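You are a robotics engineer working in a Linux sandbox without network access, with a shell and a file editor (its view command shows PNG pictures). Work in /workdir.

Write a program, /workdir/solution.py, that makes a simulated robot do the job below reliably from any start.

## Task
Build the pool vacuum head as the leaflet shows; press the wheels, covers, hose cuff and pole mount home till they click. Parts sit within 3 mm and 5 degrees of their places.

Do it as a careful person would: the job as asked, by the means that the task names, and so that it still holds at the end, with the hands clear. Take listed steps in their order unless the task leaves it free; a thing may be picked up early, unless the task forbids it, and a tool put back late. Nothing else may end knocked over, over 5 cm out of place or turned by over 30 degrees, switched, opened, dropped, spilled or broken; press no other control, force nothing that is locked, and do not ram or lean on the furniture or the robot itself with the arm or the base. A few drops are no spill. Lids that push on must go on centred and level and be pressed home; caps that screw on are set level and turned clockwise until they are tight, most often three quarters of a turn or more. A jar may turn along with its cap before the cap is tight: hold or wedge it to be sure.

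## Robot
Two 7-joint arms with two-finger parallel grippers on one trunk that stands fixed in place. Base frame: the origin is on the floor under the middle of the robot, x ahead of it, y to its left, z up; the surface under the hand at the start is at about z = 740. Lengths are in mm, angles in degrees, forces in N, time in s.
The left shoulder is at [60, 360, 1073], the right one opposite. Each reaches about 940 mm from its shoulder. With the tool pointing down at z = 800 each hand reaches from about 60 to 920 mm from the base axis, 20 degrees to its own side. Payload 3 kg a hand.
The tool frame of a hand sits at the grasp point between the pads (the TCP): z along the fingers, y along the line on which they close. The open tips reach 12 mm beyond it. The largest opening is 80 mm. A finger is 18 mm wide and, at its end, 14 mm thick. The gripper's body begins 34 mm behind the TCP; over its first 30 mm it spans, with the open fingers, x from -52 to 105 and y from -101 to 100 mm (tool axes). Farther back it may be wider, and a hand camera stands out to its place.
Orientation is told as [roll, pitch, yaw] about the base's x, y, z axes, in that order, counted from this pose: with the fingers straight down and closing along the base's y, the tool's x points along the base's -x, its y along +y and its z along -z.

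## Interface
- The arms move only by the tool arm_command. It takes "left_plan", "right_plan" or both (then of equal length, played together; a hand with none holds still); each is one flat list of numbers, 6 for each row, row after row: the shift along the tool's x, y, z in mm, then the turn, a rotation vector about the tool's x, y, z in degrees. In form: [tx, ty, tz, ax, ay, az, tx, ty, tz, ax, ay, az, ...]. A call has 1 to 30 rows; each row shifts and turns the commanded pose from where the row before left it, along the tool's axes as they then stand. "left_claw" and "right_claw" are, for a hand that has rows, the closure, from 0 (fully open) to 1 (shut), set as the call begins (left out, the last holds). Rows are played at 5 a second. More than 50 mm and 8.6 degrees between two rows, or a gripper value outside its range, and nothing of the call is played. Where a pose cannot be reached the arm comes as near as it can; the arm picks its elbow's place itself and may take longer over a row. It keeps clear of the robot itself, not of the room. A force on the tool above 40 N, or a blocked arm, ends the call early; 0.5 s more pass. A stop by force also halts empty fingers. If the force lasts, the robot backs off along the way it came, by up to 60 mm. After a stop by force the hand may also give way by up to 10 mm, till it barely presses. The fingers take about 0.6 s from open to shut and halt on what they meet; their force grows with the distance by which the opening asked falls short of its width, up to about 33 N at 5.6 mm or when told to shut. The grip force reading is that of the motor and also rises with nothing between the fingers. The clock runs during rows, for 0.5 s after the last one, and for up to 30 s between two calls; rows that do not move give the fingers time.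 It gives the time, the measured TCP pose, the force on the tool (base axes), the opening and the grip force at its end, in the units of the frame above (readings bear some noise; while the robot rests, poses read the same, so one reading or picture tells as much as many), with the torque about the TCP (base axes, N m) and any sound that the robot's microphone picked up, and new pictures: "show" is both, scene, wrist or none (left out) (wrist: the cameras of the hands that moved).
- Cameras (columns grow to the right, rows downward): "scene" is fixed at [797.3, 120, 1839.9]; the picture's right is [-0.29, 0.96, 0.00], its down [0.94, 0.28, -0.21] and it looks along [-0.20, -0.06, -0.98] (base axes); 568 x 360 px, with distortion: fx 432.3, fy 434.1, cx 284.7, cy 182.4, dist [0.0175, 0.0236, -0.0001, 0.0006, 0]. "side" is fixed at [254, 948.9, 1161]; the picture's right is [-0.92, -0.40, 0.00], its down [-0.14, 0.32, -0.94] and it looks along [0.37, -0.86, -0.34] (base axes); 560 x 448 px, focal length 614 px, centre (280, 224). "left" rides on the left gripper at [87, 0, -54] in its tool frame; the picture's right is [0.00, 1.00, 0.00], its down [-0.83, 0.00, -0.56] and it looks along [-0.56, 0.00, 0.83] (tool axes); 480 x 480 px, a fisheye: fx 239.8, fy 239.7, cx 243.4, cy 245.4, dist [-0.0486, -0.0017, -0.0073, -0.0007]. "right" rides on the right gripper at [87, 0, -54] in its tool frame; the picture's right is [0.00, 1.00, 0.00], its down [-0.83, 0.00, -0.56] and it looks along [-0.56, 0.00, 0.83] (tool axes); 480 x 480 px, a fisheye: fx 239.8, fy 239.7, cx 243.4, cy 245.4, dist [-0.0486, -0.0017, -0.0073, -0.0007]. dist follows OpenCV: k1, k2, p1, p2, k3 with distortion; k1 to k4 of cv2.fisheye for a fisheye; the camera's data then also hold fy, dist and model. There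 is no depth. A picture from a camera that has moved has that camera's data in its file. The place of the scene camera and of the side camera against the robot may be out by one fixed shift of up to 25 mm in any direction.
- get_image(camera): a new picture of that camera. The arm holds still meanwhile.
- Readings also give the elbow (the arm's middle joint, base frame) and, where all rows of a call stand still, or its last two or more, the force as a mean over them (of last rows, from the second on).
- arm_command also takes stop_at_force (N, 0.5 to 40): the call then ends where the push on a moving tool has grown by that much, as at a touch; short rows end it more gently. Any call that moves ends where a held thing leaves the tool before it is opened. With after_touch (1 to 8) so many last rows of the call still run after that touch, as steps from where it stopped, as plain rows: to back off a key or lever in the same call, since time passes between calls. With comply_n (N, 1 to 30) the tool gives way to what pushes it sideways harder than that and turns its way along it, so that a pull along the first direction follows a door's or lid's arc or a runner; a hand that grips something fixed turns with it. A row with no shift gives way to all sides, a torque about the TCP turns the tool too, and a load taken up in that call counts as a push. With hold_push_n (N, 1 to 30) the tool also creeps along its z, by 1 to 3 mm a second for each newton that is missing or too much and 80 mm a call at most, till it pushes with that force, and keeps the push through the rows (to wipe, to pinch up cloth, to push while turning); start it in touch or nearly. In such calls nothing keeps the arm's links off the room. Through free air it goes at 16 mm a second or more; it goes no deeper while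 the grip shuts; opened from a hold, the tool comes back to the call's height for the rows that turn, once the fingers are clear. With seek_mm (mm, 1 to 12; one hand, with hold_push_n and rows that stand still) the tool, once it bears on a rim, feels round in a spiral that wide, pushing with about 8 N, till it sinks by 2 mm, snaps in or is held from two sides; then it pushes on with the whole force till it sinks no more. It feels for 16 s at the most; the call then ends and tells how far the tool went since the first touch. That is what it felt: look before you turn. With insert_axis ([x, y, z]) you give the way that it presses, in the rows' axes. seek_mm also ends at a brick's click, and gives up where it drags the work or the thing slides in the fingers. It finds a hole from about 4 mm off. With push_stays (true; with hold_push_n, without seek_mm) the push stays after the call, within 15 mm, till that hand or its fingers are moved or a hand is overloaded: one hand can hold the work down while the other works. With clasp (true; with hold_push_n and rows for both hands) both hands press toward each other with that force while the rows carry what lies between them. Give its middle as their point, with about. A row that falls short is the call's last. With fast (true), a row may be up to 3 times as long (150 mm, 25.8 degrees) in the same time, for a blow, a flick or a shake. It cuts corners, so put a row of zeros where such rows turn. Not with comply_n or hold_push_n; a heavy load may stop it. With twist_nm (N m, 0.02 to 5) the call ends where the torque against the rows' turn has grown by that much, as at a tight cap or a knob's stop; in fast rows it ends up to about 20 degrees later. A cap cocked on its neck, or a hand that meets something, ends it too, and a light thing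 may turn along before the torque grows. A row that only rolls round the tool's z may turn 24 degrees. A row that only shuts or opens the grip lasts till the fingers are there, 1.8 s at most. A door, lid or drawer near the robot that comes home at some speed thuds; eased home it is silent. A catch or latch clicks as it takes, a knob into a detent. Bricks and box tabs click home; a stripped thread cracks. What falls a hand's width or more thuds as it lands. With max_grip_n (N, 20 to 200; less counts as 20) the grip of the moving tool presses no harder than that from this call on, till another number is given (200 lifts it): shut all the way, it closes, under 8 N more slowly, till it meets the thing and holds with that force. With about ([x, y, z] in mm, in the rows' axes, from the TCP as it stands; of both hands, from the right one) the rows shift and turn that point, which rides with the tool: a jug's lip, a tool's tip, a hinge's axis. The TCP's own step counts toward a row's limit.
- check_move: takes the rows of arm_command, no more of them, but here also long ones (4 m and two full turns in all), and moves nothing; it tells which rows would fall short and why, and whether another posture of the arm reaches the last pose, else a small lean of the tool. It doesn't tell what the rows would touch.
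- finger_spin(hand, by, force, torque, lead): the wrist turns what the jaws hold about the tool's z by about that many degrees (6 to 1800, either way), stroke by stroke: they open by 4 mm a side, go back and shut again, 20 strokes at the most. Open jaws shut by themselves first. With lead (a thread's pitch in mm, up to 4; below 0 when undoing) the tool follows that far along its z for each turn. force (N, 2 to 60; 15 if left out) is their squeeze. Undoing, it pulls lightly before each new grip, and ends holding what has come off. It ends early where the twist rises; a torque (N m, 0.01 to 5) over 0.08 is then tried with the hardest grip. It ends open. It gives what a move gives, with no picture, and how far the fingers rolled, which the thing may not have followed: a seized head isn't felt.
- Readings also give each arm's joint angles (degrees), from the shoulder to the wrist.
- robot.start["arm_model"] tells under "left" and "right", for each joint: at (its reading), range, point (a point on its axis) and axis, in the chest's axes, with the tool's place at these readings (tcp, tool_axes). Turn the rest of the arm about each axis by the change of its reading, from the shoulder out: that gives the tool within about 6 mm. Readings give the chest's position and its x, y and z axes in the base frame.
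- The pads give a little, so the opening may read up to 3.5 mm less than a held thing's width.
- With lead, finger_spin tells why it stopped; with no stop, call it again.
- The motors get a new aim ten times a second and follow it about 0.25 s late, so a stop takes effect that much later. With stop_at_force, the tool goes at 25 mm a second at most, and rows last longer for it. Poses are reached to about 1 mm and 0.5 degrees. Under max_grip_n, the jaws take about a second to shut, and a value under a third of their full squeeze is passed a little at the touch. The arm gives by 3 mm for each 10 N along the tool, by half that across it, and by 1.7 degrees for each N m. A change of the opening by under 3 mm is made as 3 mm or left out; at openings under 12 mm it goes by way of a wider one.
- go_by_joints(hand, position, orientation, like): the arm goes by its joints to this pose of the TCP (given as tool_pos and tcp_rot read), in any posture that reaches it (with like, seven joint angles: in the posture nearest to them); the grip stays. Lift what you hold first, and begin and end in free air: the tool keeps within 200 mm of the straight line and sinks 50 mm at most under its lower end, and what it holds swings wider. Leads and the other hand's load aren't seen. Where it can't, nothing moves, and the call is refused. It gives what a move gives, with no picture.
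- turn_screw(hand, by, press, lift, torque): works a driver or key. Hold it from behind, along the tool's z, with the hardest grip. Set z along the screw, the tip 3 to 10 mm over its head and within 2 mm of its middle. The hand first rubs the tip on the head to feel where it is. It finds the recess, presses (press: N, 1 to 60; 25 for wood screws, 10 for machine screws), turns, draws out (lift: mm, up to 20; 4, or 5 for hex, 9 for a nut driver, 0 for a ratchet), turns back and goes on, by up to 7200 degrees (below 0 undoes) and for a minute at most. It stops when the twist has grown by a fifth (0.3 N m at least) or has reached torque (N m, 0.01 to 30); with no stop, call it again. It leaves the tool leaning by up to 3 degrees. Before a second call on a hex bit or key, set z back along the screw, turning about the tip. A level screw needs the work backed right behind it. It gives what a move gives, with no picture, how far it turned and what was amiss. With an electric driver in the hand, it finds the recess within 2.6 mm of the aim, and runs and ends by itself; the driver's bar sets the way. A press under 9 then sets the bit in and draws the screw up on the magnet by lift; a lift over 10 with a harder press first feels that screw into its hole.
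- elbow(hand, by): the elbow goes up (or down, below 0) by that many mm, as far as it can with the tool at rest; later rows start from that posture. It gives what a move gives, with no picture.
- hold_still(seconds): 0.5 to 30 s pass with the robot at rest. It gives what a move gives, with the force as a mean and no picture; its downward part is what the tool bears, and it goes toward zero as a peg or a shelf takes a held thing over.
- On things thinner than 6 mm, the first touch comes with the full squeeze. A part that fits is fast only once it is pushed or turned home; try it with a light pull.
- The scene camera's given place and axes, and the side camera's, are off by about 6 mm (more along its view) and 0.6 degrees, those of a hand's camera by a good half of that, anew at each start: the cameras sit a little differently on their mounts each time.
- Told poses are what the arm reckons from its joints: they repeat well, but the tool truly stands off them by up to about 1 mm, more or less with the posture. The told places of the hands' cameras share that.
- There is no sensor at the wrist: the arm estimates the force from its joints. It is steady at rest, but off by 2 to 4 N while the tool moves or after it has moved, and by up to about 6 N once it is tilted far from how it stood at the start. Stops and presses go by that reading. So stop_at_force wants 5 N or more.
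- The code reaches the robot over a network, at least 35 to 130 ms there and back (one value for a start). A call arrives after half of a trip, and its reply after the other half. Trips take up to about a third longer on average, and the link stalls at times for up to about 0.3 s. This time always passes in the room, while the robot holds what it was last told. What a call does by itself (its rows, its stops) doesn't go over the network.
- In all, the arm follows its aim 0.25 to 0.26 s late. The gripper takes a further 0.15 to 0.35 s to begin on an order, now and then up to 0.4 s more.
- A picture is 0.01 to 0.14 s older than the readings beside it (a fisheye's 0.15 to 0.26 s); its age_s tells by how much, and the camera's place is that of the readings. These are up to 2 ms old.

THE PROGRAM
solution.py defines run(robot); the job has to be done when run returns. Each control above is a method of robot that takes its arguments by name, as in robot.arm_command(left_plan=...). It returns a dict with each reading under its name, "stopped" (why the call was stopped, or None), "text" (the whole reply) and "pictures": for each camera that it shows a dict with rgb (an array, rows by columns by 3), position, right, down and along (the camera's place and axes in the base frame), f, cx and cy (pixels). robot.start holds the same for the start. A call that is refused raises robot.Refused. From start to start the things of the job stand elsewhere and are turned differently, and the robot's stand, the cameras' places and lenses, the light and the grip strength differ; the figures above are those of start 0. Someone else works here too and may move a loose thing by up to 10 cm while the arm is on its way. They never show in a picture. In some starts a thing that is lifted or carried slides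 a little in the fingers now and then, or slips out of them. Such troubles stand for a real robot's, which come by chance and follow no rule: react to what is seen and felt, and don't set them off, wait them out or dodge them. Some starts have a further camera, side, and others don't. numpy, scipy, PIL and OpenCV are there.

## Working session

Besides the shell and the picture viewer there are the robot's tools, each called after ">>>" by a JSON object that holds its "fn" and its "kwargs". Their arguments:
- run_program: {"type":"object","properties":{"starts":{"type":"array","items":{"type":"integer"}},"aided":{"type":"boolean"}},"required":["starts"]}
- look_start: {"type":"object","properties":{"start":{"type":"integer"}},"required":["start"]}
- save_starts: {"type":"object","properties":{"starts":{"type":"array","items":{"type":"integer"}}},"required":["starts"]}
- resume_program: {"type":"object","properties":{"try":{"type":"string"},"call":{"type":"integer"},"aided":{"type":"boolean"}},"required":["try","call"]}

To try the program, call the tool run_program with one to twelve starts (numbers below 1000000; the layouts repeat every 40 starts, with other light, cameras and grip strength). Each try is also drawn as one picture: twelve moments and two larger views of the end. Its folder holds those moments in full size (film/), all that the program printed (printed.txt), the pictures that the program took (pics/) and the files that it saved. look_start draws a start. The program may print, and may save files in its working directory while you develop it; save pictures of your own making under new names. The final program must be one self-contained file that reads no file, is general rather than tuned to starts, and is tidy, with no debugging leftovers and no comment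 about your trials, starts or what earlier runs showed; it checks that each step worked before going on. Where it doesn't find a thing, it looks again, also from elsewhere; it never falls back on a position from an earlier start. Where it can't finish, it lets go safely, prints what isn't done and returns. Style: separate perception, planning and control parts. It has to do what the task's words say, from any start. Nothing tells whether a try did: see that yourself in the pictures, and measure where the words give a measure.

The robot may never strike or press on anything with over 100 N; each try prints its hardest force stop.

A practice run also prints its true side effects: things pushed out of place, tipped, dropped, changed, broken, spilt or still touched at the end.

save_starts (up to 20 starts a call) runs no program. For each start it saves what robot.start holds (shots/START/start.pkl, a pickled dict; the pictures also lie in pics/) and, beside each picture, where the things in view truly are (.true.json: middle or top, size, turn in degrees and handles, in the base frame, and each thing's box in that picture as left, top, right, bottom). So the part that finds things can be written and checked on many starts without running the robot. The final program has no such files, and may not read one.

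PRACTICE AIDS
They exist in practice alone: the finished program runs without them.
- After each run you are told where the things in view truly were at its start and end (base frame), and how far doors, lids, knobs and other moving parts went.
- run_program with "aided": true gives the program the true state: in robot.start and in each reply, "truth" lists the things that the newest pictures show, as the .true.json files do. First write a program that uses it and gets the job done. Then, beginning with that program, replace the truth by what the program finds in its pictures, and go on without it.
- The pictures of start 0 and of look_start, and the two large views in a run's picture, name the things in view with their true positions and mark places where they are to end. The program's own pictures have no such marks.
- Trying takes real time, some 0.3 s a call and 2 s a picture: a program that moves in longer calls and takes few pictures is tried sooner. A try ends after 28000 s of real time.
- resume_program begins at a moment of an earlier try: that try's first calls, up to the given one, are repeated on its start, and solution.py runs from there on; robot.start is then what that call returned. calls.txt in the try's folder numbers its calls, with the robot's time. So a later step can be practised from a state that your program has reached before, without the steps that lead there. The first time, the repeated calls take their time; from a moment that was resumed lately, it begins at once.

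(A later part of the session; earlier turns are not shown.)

>>> {"fn": "run_program", "kwargs": {"starts": [370,373,375,376,379,382,385,386,388,399], "aided": false}}

```text
start 370: the program ran to its end; ended at 1008 s after 444 calls; force stops 0; side effects: none; picture: runs/060_start370/film.png
truly, at the start (base frame, mm): vacuum head body middle [662.0, 56.0, 755.0], turned -91.0 degrees; ballast weight middle [689.0, -198.0, 748.0], turned 69.0 degrees; ballast weight middle [504.0, -78.0, 748.0], turned -157.0 degrees; ballast weight middle [784.0, 16.0, 748.0], turned -159.0 degrees; ballast weight middle [674.0, -140.0, 748.0], turned 74.0 degrees; wheel middle [645.0, 413.0, 754.0], turned -82.0 degrees; wheel middle [771.0, 399.0, 754.0], turned 33.0 degrees; wheel middle [515.0, 37.0, 754.0], turned 152.0 degrees; wheel middle [760.0, 256.0, 754.0], turned -156.0 degrees; weight cover middle [668.0, -440.0, 750.0], turned -90.0 degrees; weight cover middle [778.0, -328.0, 750.0], turned -51.0 degrees; hose cuff middle [872.0, 453.0, 761.0], turned -7.0 degrees; pole mount middle [513.0, 194.0, 754.0], turned -24.0 degrees; wheel holder middle [640.0, 305.0, 758.0], turned -90.0 degrees
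truly, at the end (base frame, mm): vacuum head body middle [664.0, 54.0, 755.0], turned -92.0 degrees; ballast weight middle [695.0, -14.0, 761.0], turned -92.0 degrees; ballast weight middle [628.0, -12.0, 761.0], turned 88.0 degrees; ballast weight middle [701.0, 121.0, 761.0], turned 88.0 degrees; ballast weight middle [632.0, 124.0, 761.0], turned 88.0 degrees; wheel middle [615.0, -66.0, 763.0], turned -91.0 degrees; wheel middle [706.0, -69.0, 763.0], turned 88.0 degrees; wheel middle [714.0, 175.0, 763.0], turned -92.0 degrees; wheel middle [622.0, 178.0, 763.0], turned 88.0 degrees; weight cover middle [666.0, 122.0, 763.0], turned -92.0 degrees; weight cover middle [662.0, -14.0, 763.0], turned -92.0 degrees; hose cuff middle [638.0, 55.0, 783.0], turned -153.0 degrees; pole mount middle [708.0, 53.0, 803.0], turned 88.0 degrees
Setback: the weight is no longer where it was.
Setback: the right hand was held up on its way.
Setback: the right hand was held up on its way.
The vacuum head is built.

start 373: the program ran to its end; ended at 980 s after 428 calls; force stops 0; side effects: none; picture: runs/060_start373/film.png
truly, at the start (base frame, mm): vacuum head body middle [476.0, 97.0, 755.0], turned 91.0 degrees; ballast weight middle [710.0, 117.0, 748.0], turned -132.0 degrees; ballast weight middle [681.0, -7.0, 748.0], turned -149.0 degrees; ballast weight middle [809.0, 130.0, 748.0], turned 94.0 degrees; ballast weight middle [615.0, -32.0, 748.0], turned 3.0 degrees; wheel middle [687.0, 210.0, 754.0], turned 60.0 degrees; wheel middle [503.0, 366.0, 754.0], turned 129.0 degrees; wheel middle [572.0, 492.0, 754.0], turned 63.0 degrees; wheel middle [905.0, 456.0, 754.0], turned 173.0 degrees; weight cover middle [825.0, -207.0, 750.0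], turned -41.0 degrees; weight cover middle [600.0, -330.0, 750.0], turned -79.0 degrees; hose cuff middle [774.0, -45.0, 761.0], turned 134.0 degrees; pole mount middle [713.0, 484.0, 754.0], turned 9.0 degrees; wheel holder middle [640.0, 355.0, 758.0], turned -90.0 degrees
truly, at the end (base frame, mm): vacuum head body middle [479.0, 99.0, 755.0], turned 92.0 degrees; ballast weight middle [510.0, 168.0, 761.0], turned 93.0 degrees; ballast weight middle [442.0, 166.0, 761.0], turned 92.0 degrees; ballast weight middle [447.0, 29.0, 761.0], turned -88.0 degrees; ballast weight middle [514.0, 31.0, 761.0], turned -88.0 degrees; wheel middle [438.0, -25.0, 763.0], turned -88.0 degrees; wheel middle [529.0, -21.0, 763.0], turned 92.0 degrees; wheel middle [520.0, 222.0, 763.0], turned 92.0 degrees; wheel middle [428.0, 219.0, 763.0], turned 92.0 degrees; weight cover middle [476.0, 167.0, 763.0], turned 92.0 degrees; weight cover middle [481.0, 31.0, 763.0], turned 92.0 degrees; hose cuff middle [505.0, 100.0, 783.0], turned 31.0 degrees; pole mount middle [435.0, 97.0, 803.0], turned -88.0 degrees
Setback: the wheel is no longer where it was.
Setback: the wheel is no longer where it was.
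Setback: the wheel is no longer where it was.
The vacuum head is built.

start 375: the program ran to its end; ended at 865 s after 394 calls; force stops 0; side effects: none; picture: runs/060_start375/film.png
truly, at the start (base frame, mm): vacuum head body middle [510.0, 74.0, 755.0], turned 144.0 degrees; ballast weight middle [683.0, -170.0, 748.0], turned -86.0 degrees; ballast weight middle [719.0, -262.0, 748.0], turned -83.0 degrees; ballast weight middle [428.0, -134.0, 748.0], turned 160.0 degrees; ballast weight middle [617.0, -217.0, 748.0], turned 109.0 degrees; wheel middle [692.0, 292.0, 754.0], turned 51.0 degrees; wheel middle [771.0, 270.0, 754.0], turned -163.0 degrees; wheel middle [577.0, 471.0, 754.0], turned -156.0 degrees; wheel middle [748.0, 51.0, 754.0], turned -56.0 degrees; weight cover middle [594.0, -280.0, 750.0], turned -85.0 degrees; weight cover middle [414.0, -279.0, 750.0], turned -149.0 degrees; hose cuff middle [726.0, 162.0, 761.0], turned 94.0 degrees; pole mount middle [815.0, 464.0, 754.0], turned 11.0 degrees; wheel holder middle [590.0, 305.0, 758.0], turned -90.0 degrees; leaflet middle [941.0, 50.0, 873.0], turned -83.0 degrees
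truly, at the end (base frame, mm): vacuum head body middle [513.0, 74.0, 755.0], turned 144.0 degrees; ballast weight middle [439.0, 87.0, 761.0], turned -36.0 degrees; ballast weight middle [548.0, 7.0, 761.0], turned -36.0 degrees; ballast weight middle [479.0, 140.0, 761.0], turned 144.0 degrees; ballast weight middle [588.0, 62.0, 761.0], turned 144.0 degrees; wheel middle [585.0, -35.0, 763.0], turned 144.0 degrees; wheel middle [639.0, 39.0, 763.0], turned 144.0 degrees; wheel middle [388.0, 109.0, 763.0], turned 144.0 degrees; wheel middle [442.0, 183.0, 763.0], turned 144.0 degrees; weight cover middle [568.0, 34.0, 763.0], turned -36.0 degrees; weight cover middle [458.0, 114.0, 763.0], turned 144.0 degrees; hose cuff middle [529.0, 95.0, 783.0], turned 8.0 degrees; pole mount middle [487.0, 38.0, 803.0], turned 144.0 degrees; wheel holder middle [590.0, 305.0, 758.0], turned -90.0 degrees
The vacuum head is built.

start 376: the program ran to its end; ended at 987 s after 436 calls; force stops 0; side effects: none; picture: runs/060_start376/film.png
truly, at the start (base frame, mm): vacuum head body middle [534.0, 194.0, 755.0], turned -162.0 degrees; ballast weight middle [622.0, -40.0, 748.0], turned 37.0 degrees; ballast weight middle [672.0, -154.0, 748.0], turned 141.0 degrees; ballast weight middle [769.0, 158.0, 748.0], turned -123.0 degrees; ballast weight middle [581.0, -152.0, 748.0], turned -147.0 degrees; wheel middle [841.0, 408.0, 754.0], turned -106.0 degrees; wheel middle [885.0, 489.0, 754.0], turned 18.0 degrees; wheel middle [797.0, 234.0, 754.0], turned -32.0 degrees; wheel middle [545.0, 361.0, 754.0], turned 163.0 degrees; weight cover middle [764.0, -272.0, 750.0], turned 0.0 degrees; weight cover middle [760.0, -111.0, 750.0],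 turned -175.0 degrees; hose cuff middle [855.0, 105.0, 761.0], turned -64.0 degrees; pole mount middle [682.0, 534.0, 754.0], turned -16.0 degrees; wheel holder middle [690.0, 405.0, 758.0], turned -90.0 degrees
truly, at the end (base frame, mm): vacuum head body middle [534.0, 196.0, 755.0], turned -162.0 degrees; ballast weight middle [609.0, 185.0, 761.0], turned 18.0 degrees; ballast weight middle [459.0, 207.0, 761.0], turned -162.0 degrees; ballast weight middle [589.0, 249.0, 761.0], turned -162.0 degrees; ballast weight middle [480.0, 144.0, 761.0], turned -162.0 degrees; wheel middle [403.0, 202.0, 763.0], turned -162.0 degrees; wheel middle [664.0, 190.0, 763.0], turned -162.0 degrees; wheel middle [432.0, 114.0, 763.0], turned -162.0 degrees; wheel middle [635.0, 278.0, 763.0], turned 18.0 degrees; weight cover middle [469.0, 175.0, 763.0], turned 18.0 degrees; weight cover middle [598.0, 217.0, 763.0], turned -162.0 degrees; hose cuff middle [526.0, 221.0, 783.0], turned 78.0 degrees; pole mount middle [547.0, 154.0, 803.0], turned -163.0 degrees
Setback: the wheel is no longer where it was.
Setback: the wheel is no longer where it was.
Setback: the hose cuff is no longer where it was.
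The vacuum head is built.

start 379: the program ran to its end; ended at 1059 s after 473 calls; force stops 0; side effects: none; picture: runs/060_start379/film.png
truly, at the start (base frame, mm): vacuum head body middle [578.0, -54.0, 755.0], turned 37.0 degrees; ballast weight middle [807.0, -112.0, 748.0], turned -164.0 degrees; ballast weight middle [670.0, -278.0, 748.0], turned -16.0 degrees; ballast weight middle [447.0, -295.0, 748.0], turned -5.0 degrees; ballast weight middle [754.0, -276.0, 748.0], turned 99.0 degrees; wheel middle [813.0, 98.0, 754.0], turned 17.0 degrees; wheel middle [810.0, 10.0, 754.0], turned -95.0 degrees; wheel middle [812.0, 300.0, 754.0], turned -178.0 degrees; wheel middle [524.0, 319.0, 754.0], turned 101.0 degrees; weight cover middle [749.0, -395.0, 750.0], turned -91.0 degrees; weight cover middle [474.0, -441.0, 750.0], turned 106.0 degrees; hose cuff middle [511.0, 204.0, 761.0], turned -166.0 degrees; pole mount middle [728.0, 334.0, 754.0], turned 5.0 degrees; wheel holder middle [640.0, 205.0, 758.0], turned -90.0 degrees
truly, at the end (base frame, mm): vacuum head body middle [578.0, -52.0, 755.0], turned 37.0 degrees; ballast weight middle [503.0, -66.0, 761.0], turned -143.0 degrees; ballast weight middle [544.0, -118.0, 761.0], turned 37.0 degrees; ballast weight middle [653.0, -37.0, 761.0], turned 37.0 degrees; ballast weight middle [612.0, 15.0, 761.0], turned -143.0 degrees; wheel middle [453.0, -88.0, 763.0], turned -143.0 degrees; wheel middle [648.0, 58.0, 763.0], turned -143.0 degrees; wheel middle [703.0, -15.0, 763.0], turned 37.0 degrees; wheel middle [508.0, -161.0, 763.0], turned 37.0 degrees; weight cover middle [524.0, -92.0, 763.0], turned -143.0 degrees; weight cover middle [632.0, -11.0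, 763.0], turned 37.0 degrees; hose cuff middle [594.0, -72.0, 783.0], turned -112.0 degrees; pole mount middle [552.0, -16.0, 803.0], turned 37.0 degrees
Setback: the wheel is no longer where it was.
Setback: the weight slipped out of the fingers.
Setback: the pole mount slipped out of the fingers.
The vacuum head is built.

start 382: the program ran to its end; ended at 938 s after 411 calls; force stops 0; side effects: none; picture: runs/060_start382/film.png
truly, at the start (base frame, mm): vacuum head body middle [686.0, 15.0, 755.0], turned -97.0 degrees; ballast weight middle [642.0, -315.0, 748.0], turned 54.0 degrees; ballast weight middle [496.0, -137.0, 748.0], turned -96.0 degrees; ballast weight middle [542.0, -46.0, 748.0], turned 152.0 degrees; ballast weight middle [799.0, -224.0, 748.0], turned 166.0 degrees; wheel middle [665.0, 403.0, 754.0], turned 59.0 degrees; wheel middle [728.0, 282.0, 755.0], turned 4.0 degrees; wheel middle [500.0, 256.0, 754.0], turned -55.0 degrees; wheel middle [839.0, 396.0, 754.0], turned -21.0 degrees; weight cover middle [493.0, -279.0, 750.0], turned -49.0 degrees; weight cover middle [503.0, -440.0, 750.0], turned 151.0 degrees; hose cuff middle [467.0, 123.0, 761.0], turned 101.0 degrees; pole mount middle [758.0, 439.0, 754.0], turned 25.0 degrees; wheel holder middle [646.0, 262.0, 758.0], turned -95.0 degrees; leaflet middle [975.0, 86.0, 873.0], turned -76.0 degrees
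truly, at the end (base frame, mm): vacuum head body middle [689.0, 13.0, 755.0], turned -98.0 degrees; ballast weight middle [712.0, -59.0, 761.0], turned -98.0 degrees; ballast weight middle [664.0, 85.0, 761.0], turned 82.0 degrees; ballast weight middle [732.0, 74.0, 761.0], turned 82.0 degrees; ballast weight middle [645.0, -50.0, 761.0], turned 82.0 degrees; wheel middle [626.0, -102.0, 763.0], turned -98.0 degrees; wheel middle [717.0, -115.0, 763.0], turned 82.0 degrees; wheel middle [660.0, 140.0, 763.0], turned 82.0 degrees; wheel middle [751.0, 127.0, 763.0], turned 82.0 degrees; weight cover middle [679.0, -55.0, 763.0], turned -98.0 degrees; weight cover middle [698.0, 80.0, 763.0], turned 82.0 degrees; hose cuff middle [663.0, 16.0, 783.0], turned -113.0 degrees; pole mount middle [732.0, 6.0, 803.0], turned -98.0 degrees
The vacuum head is built.

start 385: the program ran to its end; ended at 1001 s after 421 calls; force stops 0; side effects: none; picture: runs/060_start385/film.png
truly, at the start (base frame, mm): vacuum head body middle [711.0, -41.0, 755.0], turned 97.0 degrees; ballast weight middle [502.0, 53.0, 748.0], turned -44.0 degrees; ballast weight middle [668.0, -258.0, 748.0], turned 171.0 degrees; ballast weight middle [700.0, -428.0, 748.0], turned 1.0 degrees; ballast weight middle [538.0, -135.0, 748.0], turned 100.0 degrees; wheel middle [517.0, 139.0, 754.0], turned 129.0 degrees; wheel middle [774.0, 191.0, 754.0], turned 46.0 degrees; wheel middle [871.0, 218.0, 754.0], turned 27.0 degrees; wheel middle [596.0, 361.0, 754.0], turned -10.0 degrees; weight cover middle [647.0, -343.0, 750.0], turned -83.0 degrees; weight cover middle [428.0, -116.0, 750.0], turned 9.0 degrees; hose cuff middle [760.0, 322.0, 761.0], turned 66.0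 degrees; pole mount middle [455.0, 324.0, 754.0], turned -59.0 degrees; wheel holder middle [640.0, 255.0, 758.0], turned -90.0 degrees
truly, at the end (base frame, mm): vacuum head body middle [712.0, -39.0, 755.0], turned 96.0 degrees; ballast weight middle [738.0, 31.0, 761.0], turned -84.0 degrees; ballast weight middle [686.0, -110.0, 761.0], turned -84.0 degrees; ballast weight middle [753.0, -102.0, 761.0], turned -84.0 degrees; ballast weight middle [671.0, 26.0, 761.0], turned 96.0 degrees; wheel middle [654.0, 77.0, 763.0], turned -84.0 degrees; wheel middle [679.0, -165.0, 763.0], turned -84.0 degrees; wheel middle [745.0, 87.0, 763.0], turned 96.0 degrees; wheel middle [771.0, -155.0, 763.0], turned -84.0 degrees; weight cover middle [705.0, 29.0, 763.0], turned 96.0 degrees; weight cover middle [719.0, -107.0, 763.0], turned 96.0 degrees; hose cuff middle [738.0, -36.0, 783.0], turned -61.0 degrees; pole mount middle [668.0, -44.0, 803.0], turned -84.0 degrees
Setback: the cover is no longer where it was.
Setback: the way to the cover is not free.
The vacuum head is built.

start 386: the program ran to its end; ended at 947 s after 415 calls; force stops 0; side effects: none; picture: runs/060_start386/film.png
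truly, at the start (base frame, mm): vacuum head body middle [591.0, 27.0, 755.0], turned -92.0 degrees; ballast weight middle [714.0, -60.0, 748.0], turned 32.0 degrees; ballast weight middle [442.0, 76.0, 748.0], turned 132.0 degrees; ballast weight middle [478.0, -220.0, 748.0], turned 118.0 degrees; ballast weight middle [658.0, -176.0, 748.0], turned -42.0 degrees; wheel middle [351.0, 193.0, 754.0], turned 88.0 degrees; wheel middle [404.0, 303.0, 754.0], turned -20.0 degrees; wheel middle [700.0, 381.0, 754.0], turned -24.0 degrees; wheel middle [804.0, 359.0, 754.0], turned 13.0 degrees; weight cover middle [599.0, -294.0, 750.0], turned -74.0 degrees; weight cover middle [732.0, -407.0, 750.0], turned -87.0 degrees; hose cuff middle [731.0, 86.0, 761.0], turned -33.0 degrees; pole mount middle [594.0, 456.0, 754.0], turned -86.0 degrees; wheel holder middle [590.0, 305.0, 758.0], turned -90.0 degrees; leaflet middle [898.0, -35.0, 873.0], turned -86.0 degrees
truly, at the end (base frame, mm): vacuum head body middle [597.0, 25.0, 755.0], turned -93.0 degrees; ballast weight middle [566.0, 95.0, 761.0], turned 87.0 degrees; ballast weight middle [633.0, 91.0, 761.0], turned -92.0 degrees; ballast weight middle [559.0, -41.0, 761.0], turned -93.0 degrees; ballast weight middle [627.0, -44.0, 761.0], turned 87.0 degrees; wheel middle [648.0, 145.0, 763.0], turned 88.0 degrees; wheel middle [556.0, 149.0, 763.0], turned 88.0 degrees; wheel middle [545.0, -95.0, 763.0], turned -93.0 degrees; wheel middle [637.0, -99.0, 763.0], turned -93.0 degrees; weight cover middle [594.0, -43.0, 763.0], turned 87.0 degrees; weight cover middle [600.0, 93.0, 763.0], turned 88.0 degrees; hose cuff middle [571.0, 26.0, 783.0], turned 115.0 degrees; pole mount middle [641.0, 23.0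, 803.0], turned 87.0 degrees; wheel holder middle [590.0, 305.0, 758.0], turned -90.0 degrees
The vacuum head is built.

start 388: the program ran to its end; ended at 1009 s after 433 calls; force stops 0; side effects: none; picture: runs/060_start388/film.png
truly, at the start (base frame, mm): vacuum head body middle [710.0, 0.0, 755.0], turned -90.0 degrees; ballast weight middle [570.0, -82.0, 748.0], turned -141.0 degrees; ballast weight middle [648.0, -243.0, 748.0], turned 170.0 degrees; ballast weight middle [728.0, -250.0, 748.0], turned -163.0 degrees; ballast weight middle [837.0, -128.0, 748.0], turned -147.0 degrees; wheel middle [467.0, 201.0, 754.0], turned -160.0 degrees; wheel middle [809.0, 198.0, 754.0], turned 52.0 degrees; wheel middle [643.0, 388.0, 754.0], turned 63.0 degrees; wheel middle [587.0, 97.0, 754.0], turned 42.0 degrees; weight cover middle [553.0, -364.0, 750.0], turned -74.0 degrees; weight cover middle [733.0, -474.0, 750.0], turned 62.0 degrees; hose cuff middle [912.0, 312.0, 761.0], turned 38.0 degrees; pole mount middle [456.0, 95.0, 754.0], turned 102.0 degrees; wheel holder middle [690.0, 255.0, 758.0], turned -90.0 degrees
truly, at the end (base frame, mm): vacuum head body middle [719.0, -2.0, 755.0], turned -90.0 degrees; ballast weight middle [684.0, 66.0, 761.0], turned -89.0 degrees; ballast weight middle [685.0, -69.0, 761.0], turned -90.0 degrees; ballast weight middle [752.0, -69.0, 761.0], turned 90.0 degrees; ballast weight middle [751.0, 66.0, 761.0], turned -90.0 degrees; wheel middle [672.0, 120.0, 763.0], turned 91.0 degrees; wheel middle [674.0, -124.0, 763.0], turned -89.0 degrees; wheel middle [766.0, -123.0, 763.0], turned 90.0 degrees; wheel middle [764.0, 121.0, 763.0], turned 91.0 degrees; weight cover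 middle [719.0, -70.0, 763.0], turned -90.0 degrees; weight cover middle [718.0, 66.0, 763.0], turned 91.0 degrees; hose cuff middle [693.0, -2.0, 783.0], turned 113.0 degrees; pole mount middle [763.0, -1.0, 803.0], turned 90.0 degrees
The vacuum head is built.

start 399: the program ran to its end; ended at 1007 s after 465 calls; force stops 0; side effects: none; picture: runs/060_start399/film.png
truly, at the start (base frame, mm): vacuum head body middle [614.0, 3.0, 755.0], turned -89.0 degrees; ballast weight middle [635.0, -273.0, 748.0], turned 65.0 degrees; ballast weight middle [743.0, -150.0, 748.0], turned -163.0 degrees; ballast weight middle [694.0, -216.0, 748.0], turned 174.0 degrees; ballast weight middle [738.0, -32.0, 748.0], turned 24.0 degrees; wheel middle [487.0, 206.0, 754.0], turned 121.0 degrees; wheel middle [628.0, 254.0, 768.0], turned -59.0 degrees; wheel middle [451.0, 43.0, 754.0], turned -169.0 degrees; wheel middle [365.0, 235.0, 754.0], turned 15.0 degrees; weight cover middle [429.0, -110.0, 750.0], turned -173.0 degrees; weight cover middle [557.0, -437.0, 750.0], turned 49.0 degrees; hose cuff middle [789.0, 282.0, 761.0], turned 117.0 degrees; pole mount middle [572.0, 426.0, 754.0], turned 80.0 degrees; wheel holder middle [632.0, 239.0, 758.0], turned -85.0 degrees
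truly, at the end (base frame, mm): vacuum head body middle [618.0, 4.0, 755.0], turned -89.0 degrees; ballast weight middle [653.0, -63.0, 761.0], turned 91.0 degrees; ballast weight middle [650.0, 72.0, 761.0], turned 91.0 degrees; ballast weight middle [586.0, -65.0, 761.0], turned -89.0 degrees; ballast weight middle [584.0, 70.0, 761.0], turned 91.0 degrees; wheel middle [667.0, -118.0, 763.0], turned -88.0 degrees; wheel middle [662.0, 126.0, 763.0], turned -89.0 degrees; wheel middle [575.0, -119.0, 763.0], turned 91.0 degrees; wheel middle [570.0, 125.0, 763.0], turned 91.0 degrees; weight cover middle [617.0, 72.0, 763.0], turned 91.0 degrees; weight cover middle [620.0, -64.0, 763.0], turned 91.0 degrees; hose cuff middle [592.0, 3.0, 783.0], turned 167.0 degrees; pole mount middle [662.0, 4.0, 803.0], turned 92.0 degrees
Setback: the wheel is no longer where it was.
Setback: the pole mount slipped out of the fingers.
The vacuum head is built.
```

```bash
cd /workdir && md5sum solution.py /tmp/final_059.py && wc -l solution.py && cat > /tmp/ends_060.txt <<'EOF'
370 B 664 54 -92 W 695 -14 -92 628 -12 88 701 121 88 632 124 88 H 615 -66 -91 706 -69 88 714 175 -92 622 178 88 C 666 122 -92 662 -14 -92 U 638 55 -153 P 708 53 88
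373 B 479 99 92 W 510 168 93 442 166 92 447 29 -88 514 31 -88 H 438 -25 -88 529 -21 92 520 222 92 428 219 92 C 476 167 92 481 31 92 U 505 100 31 P 435 97 -88
375 B 513 74 144 W 439 87 -36 548 7 -36 479 140 144 588 62 144 H 585 -35 144 639 39 144 388 109 144 442 183 144 C 568 34 -36 458 114 144 U 529 95 8 P 487 38 144
376 B 534 196 -162 W 609 185 18 459 207 -162 589 249 -162 480 144 -162 H 403 202 -162 664 190 -162 432 114 -162 635 278 18 C 469 175 18 598 217 -162 U 526 221 78 P 547 154 -163
379 B 578 -52 37 W 503 -66 -143 544 -118 37 653 -37 37 612 15 -143 H 453 -88 -143 648 58 -143 703 -15 37 508 -161 37 C 524 -92 -143 632 -11 37 U 594 -72 -112 P 552 -16 37
382 B 689 13 -98 W 712 -59 -98 664 85 82 732 74 82 645 -50 82 H 626 -102 -98 717 -115 82 660 140 82 751 127 82 C 679 -55 -98 698 80 82 U 663 16 -113 P 732 6 -98
385 B 712 -39 96 W 738 31 -84 686 -110 -84 753 -102 -84 671 26 96 H 654 77 -84 679 -165 -84 745 87 96 771 -155 -84 C 705 29 96 719 -107 96 U 738 -36 -61 P 668 -44 -84
386 B 597 25 -93 W 566 95 87 633 91 -92 559 -41 -93 627 -44 87 H 648 145 88 556 149 88 545 -95 -93 637 -99 -93 C 594 -43 87 600 93 88 U 571 26 115 P 641 23 87
388 B 719 -2 -90 W 684 66 -89 685 -69 -90 752 -69 90 751 66 -90 H 672 120 91 674 -124 -89 766 -123 90 764 121 91 C 719 -70 -90 718 66 91 U 693 -2 113 P 763 -1 90
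399 B 618 4 -89 W 653 -63 91 650 72 91 586 -65 -89 584 70 91 H 667 -118 -88 662 126 -89 575 -119 91 570 125 91 C 617 72 91 620 -64 91 U 592 3 167 P 662 4 92
EOF
python3 dev/ends.py /tmp/ends_060.txt; echo ---; cat dev/ends.py
```

```text
81d05962dcd93992eb0a894a104f30ea  solution.py
81d05962dcd93992eb0a894a104f30ea  /tmp/final_059.py
2208 solution.py
370 worst offset 1.3 mm, worst turn 1 deg
373 worst offset 1.6 mm, worst turn 1 deg
375 worst offset 1.7 mm, worst turn 0 deg
376 worst offset 1.1 mm, worst turn 1 deg
379 worst offset 1.8 mm, worst turn 0 deg
382 worst offset 1.7 mm, worst turn 0 deg
385 worst offset 1.2 mm, worst turn 0 deg
386 worst offset 1.5 mm, worst turn 1 deg
388 worst offset 1.7 mm, worst turn 1 deg
399 worst offset 1.7 mm, worst turn 1 deg
---
import sys,re,numpy as np
S={'W':[(x,y) for x in(-68,68) for y in(-33.7,33.7)],'H':[(x,y) for x in(-122,122) for y in(-46,46)],'C':[(-68,0),(68,0)],'U':[(0,-26)],'P':[(0,44)]}
for l in open(sys.argv[1]):
    d={k:np.array(v.split(),float).reshape(-1,3) for k,v in re.findall(r'([A-Z]) ([-\d ]+)',l)}
    bx,by,a=d['B'][0]; c,s=np.cos(np.radians(a)),np.sin(np.radians(a)); off=ang=0
    for k,seats in S.items():
        loc=(d[k][:,:2]-(bx,by))@np.array([[c,-s],[s,c]]); D=np.linalg.norm(loc[:,None]-np.array(seats),axis=2)
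        assert sorted(D.argmin(1))==list(range(len(seats))); off=max(off,D.min(1).max())
        if k!='U': ang=max(ang,np.abs((d[k][:,2]-a+90)%180-90).max())
    print(l[:3],'worst offset %.1f mm, worst turn %.0f deg'%(off,ang))
```

```bash
cd /workdir && python3 -m py_compile solution.py && echo compiles; grep -nE "open\(|np\.load|imread|pickle|imwrite|np\.save|truth|TODO|DEBUG|debug" solution.py | head; grep -nE "^(import|from) " solution.py; grep -niE "start [0-9]+|run [0-9]{3}|trial|earlier run" solution.py | head; sed -n 1,30p solution.py
```

```text
compiles
6:import copy
7:import itertools
8:import math
9:import warnings
10:from contextlib import contextmanager, suppress
11:from dataclasses import dataclass, field
12:from functools import cached_property, lru_cache
14:import cv2
15:import numpy as np
16:from scipy import ndimage
17:from scipy.optimize import least_squares
18:from scipy.spatial import cKDTree
19:from scipy.spatial.transform import Rotation
"""Builds the pool vacuum head: wheels, weights, covers, hose cuff and pole mount.

Lengths are in mm and angles in degrees. A pose is a 4 x 4 matrix. The file has five parts:
geometry, models of the things, perception, planning and control, with the job at the end.
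"""
import copy
import itertools
import math
import warnings
from contextlib import contextmanager, suppress
from dataclasses import dataclass, field
from functools import cached_property, lru_cache

import cv2
import numpy as np
from scipy import ndimage
from scipy.optimize import least_squares
from scipy.spatial import cKDTree
from scipy.spatial.transform import Rotation

# ======================================================================================
# Geometry
# ======================================================================================

X, Y, Z = np.eye(3)
TOOL_DOWN = np.diag([-1.0, 1.0, -1.0, 1.0])


def shift(x=0.0, y=0.0, z=0.0):
    pose = np.eye(4)
```

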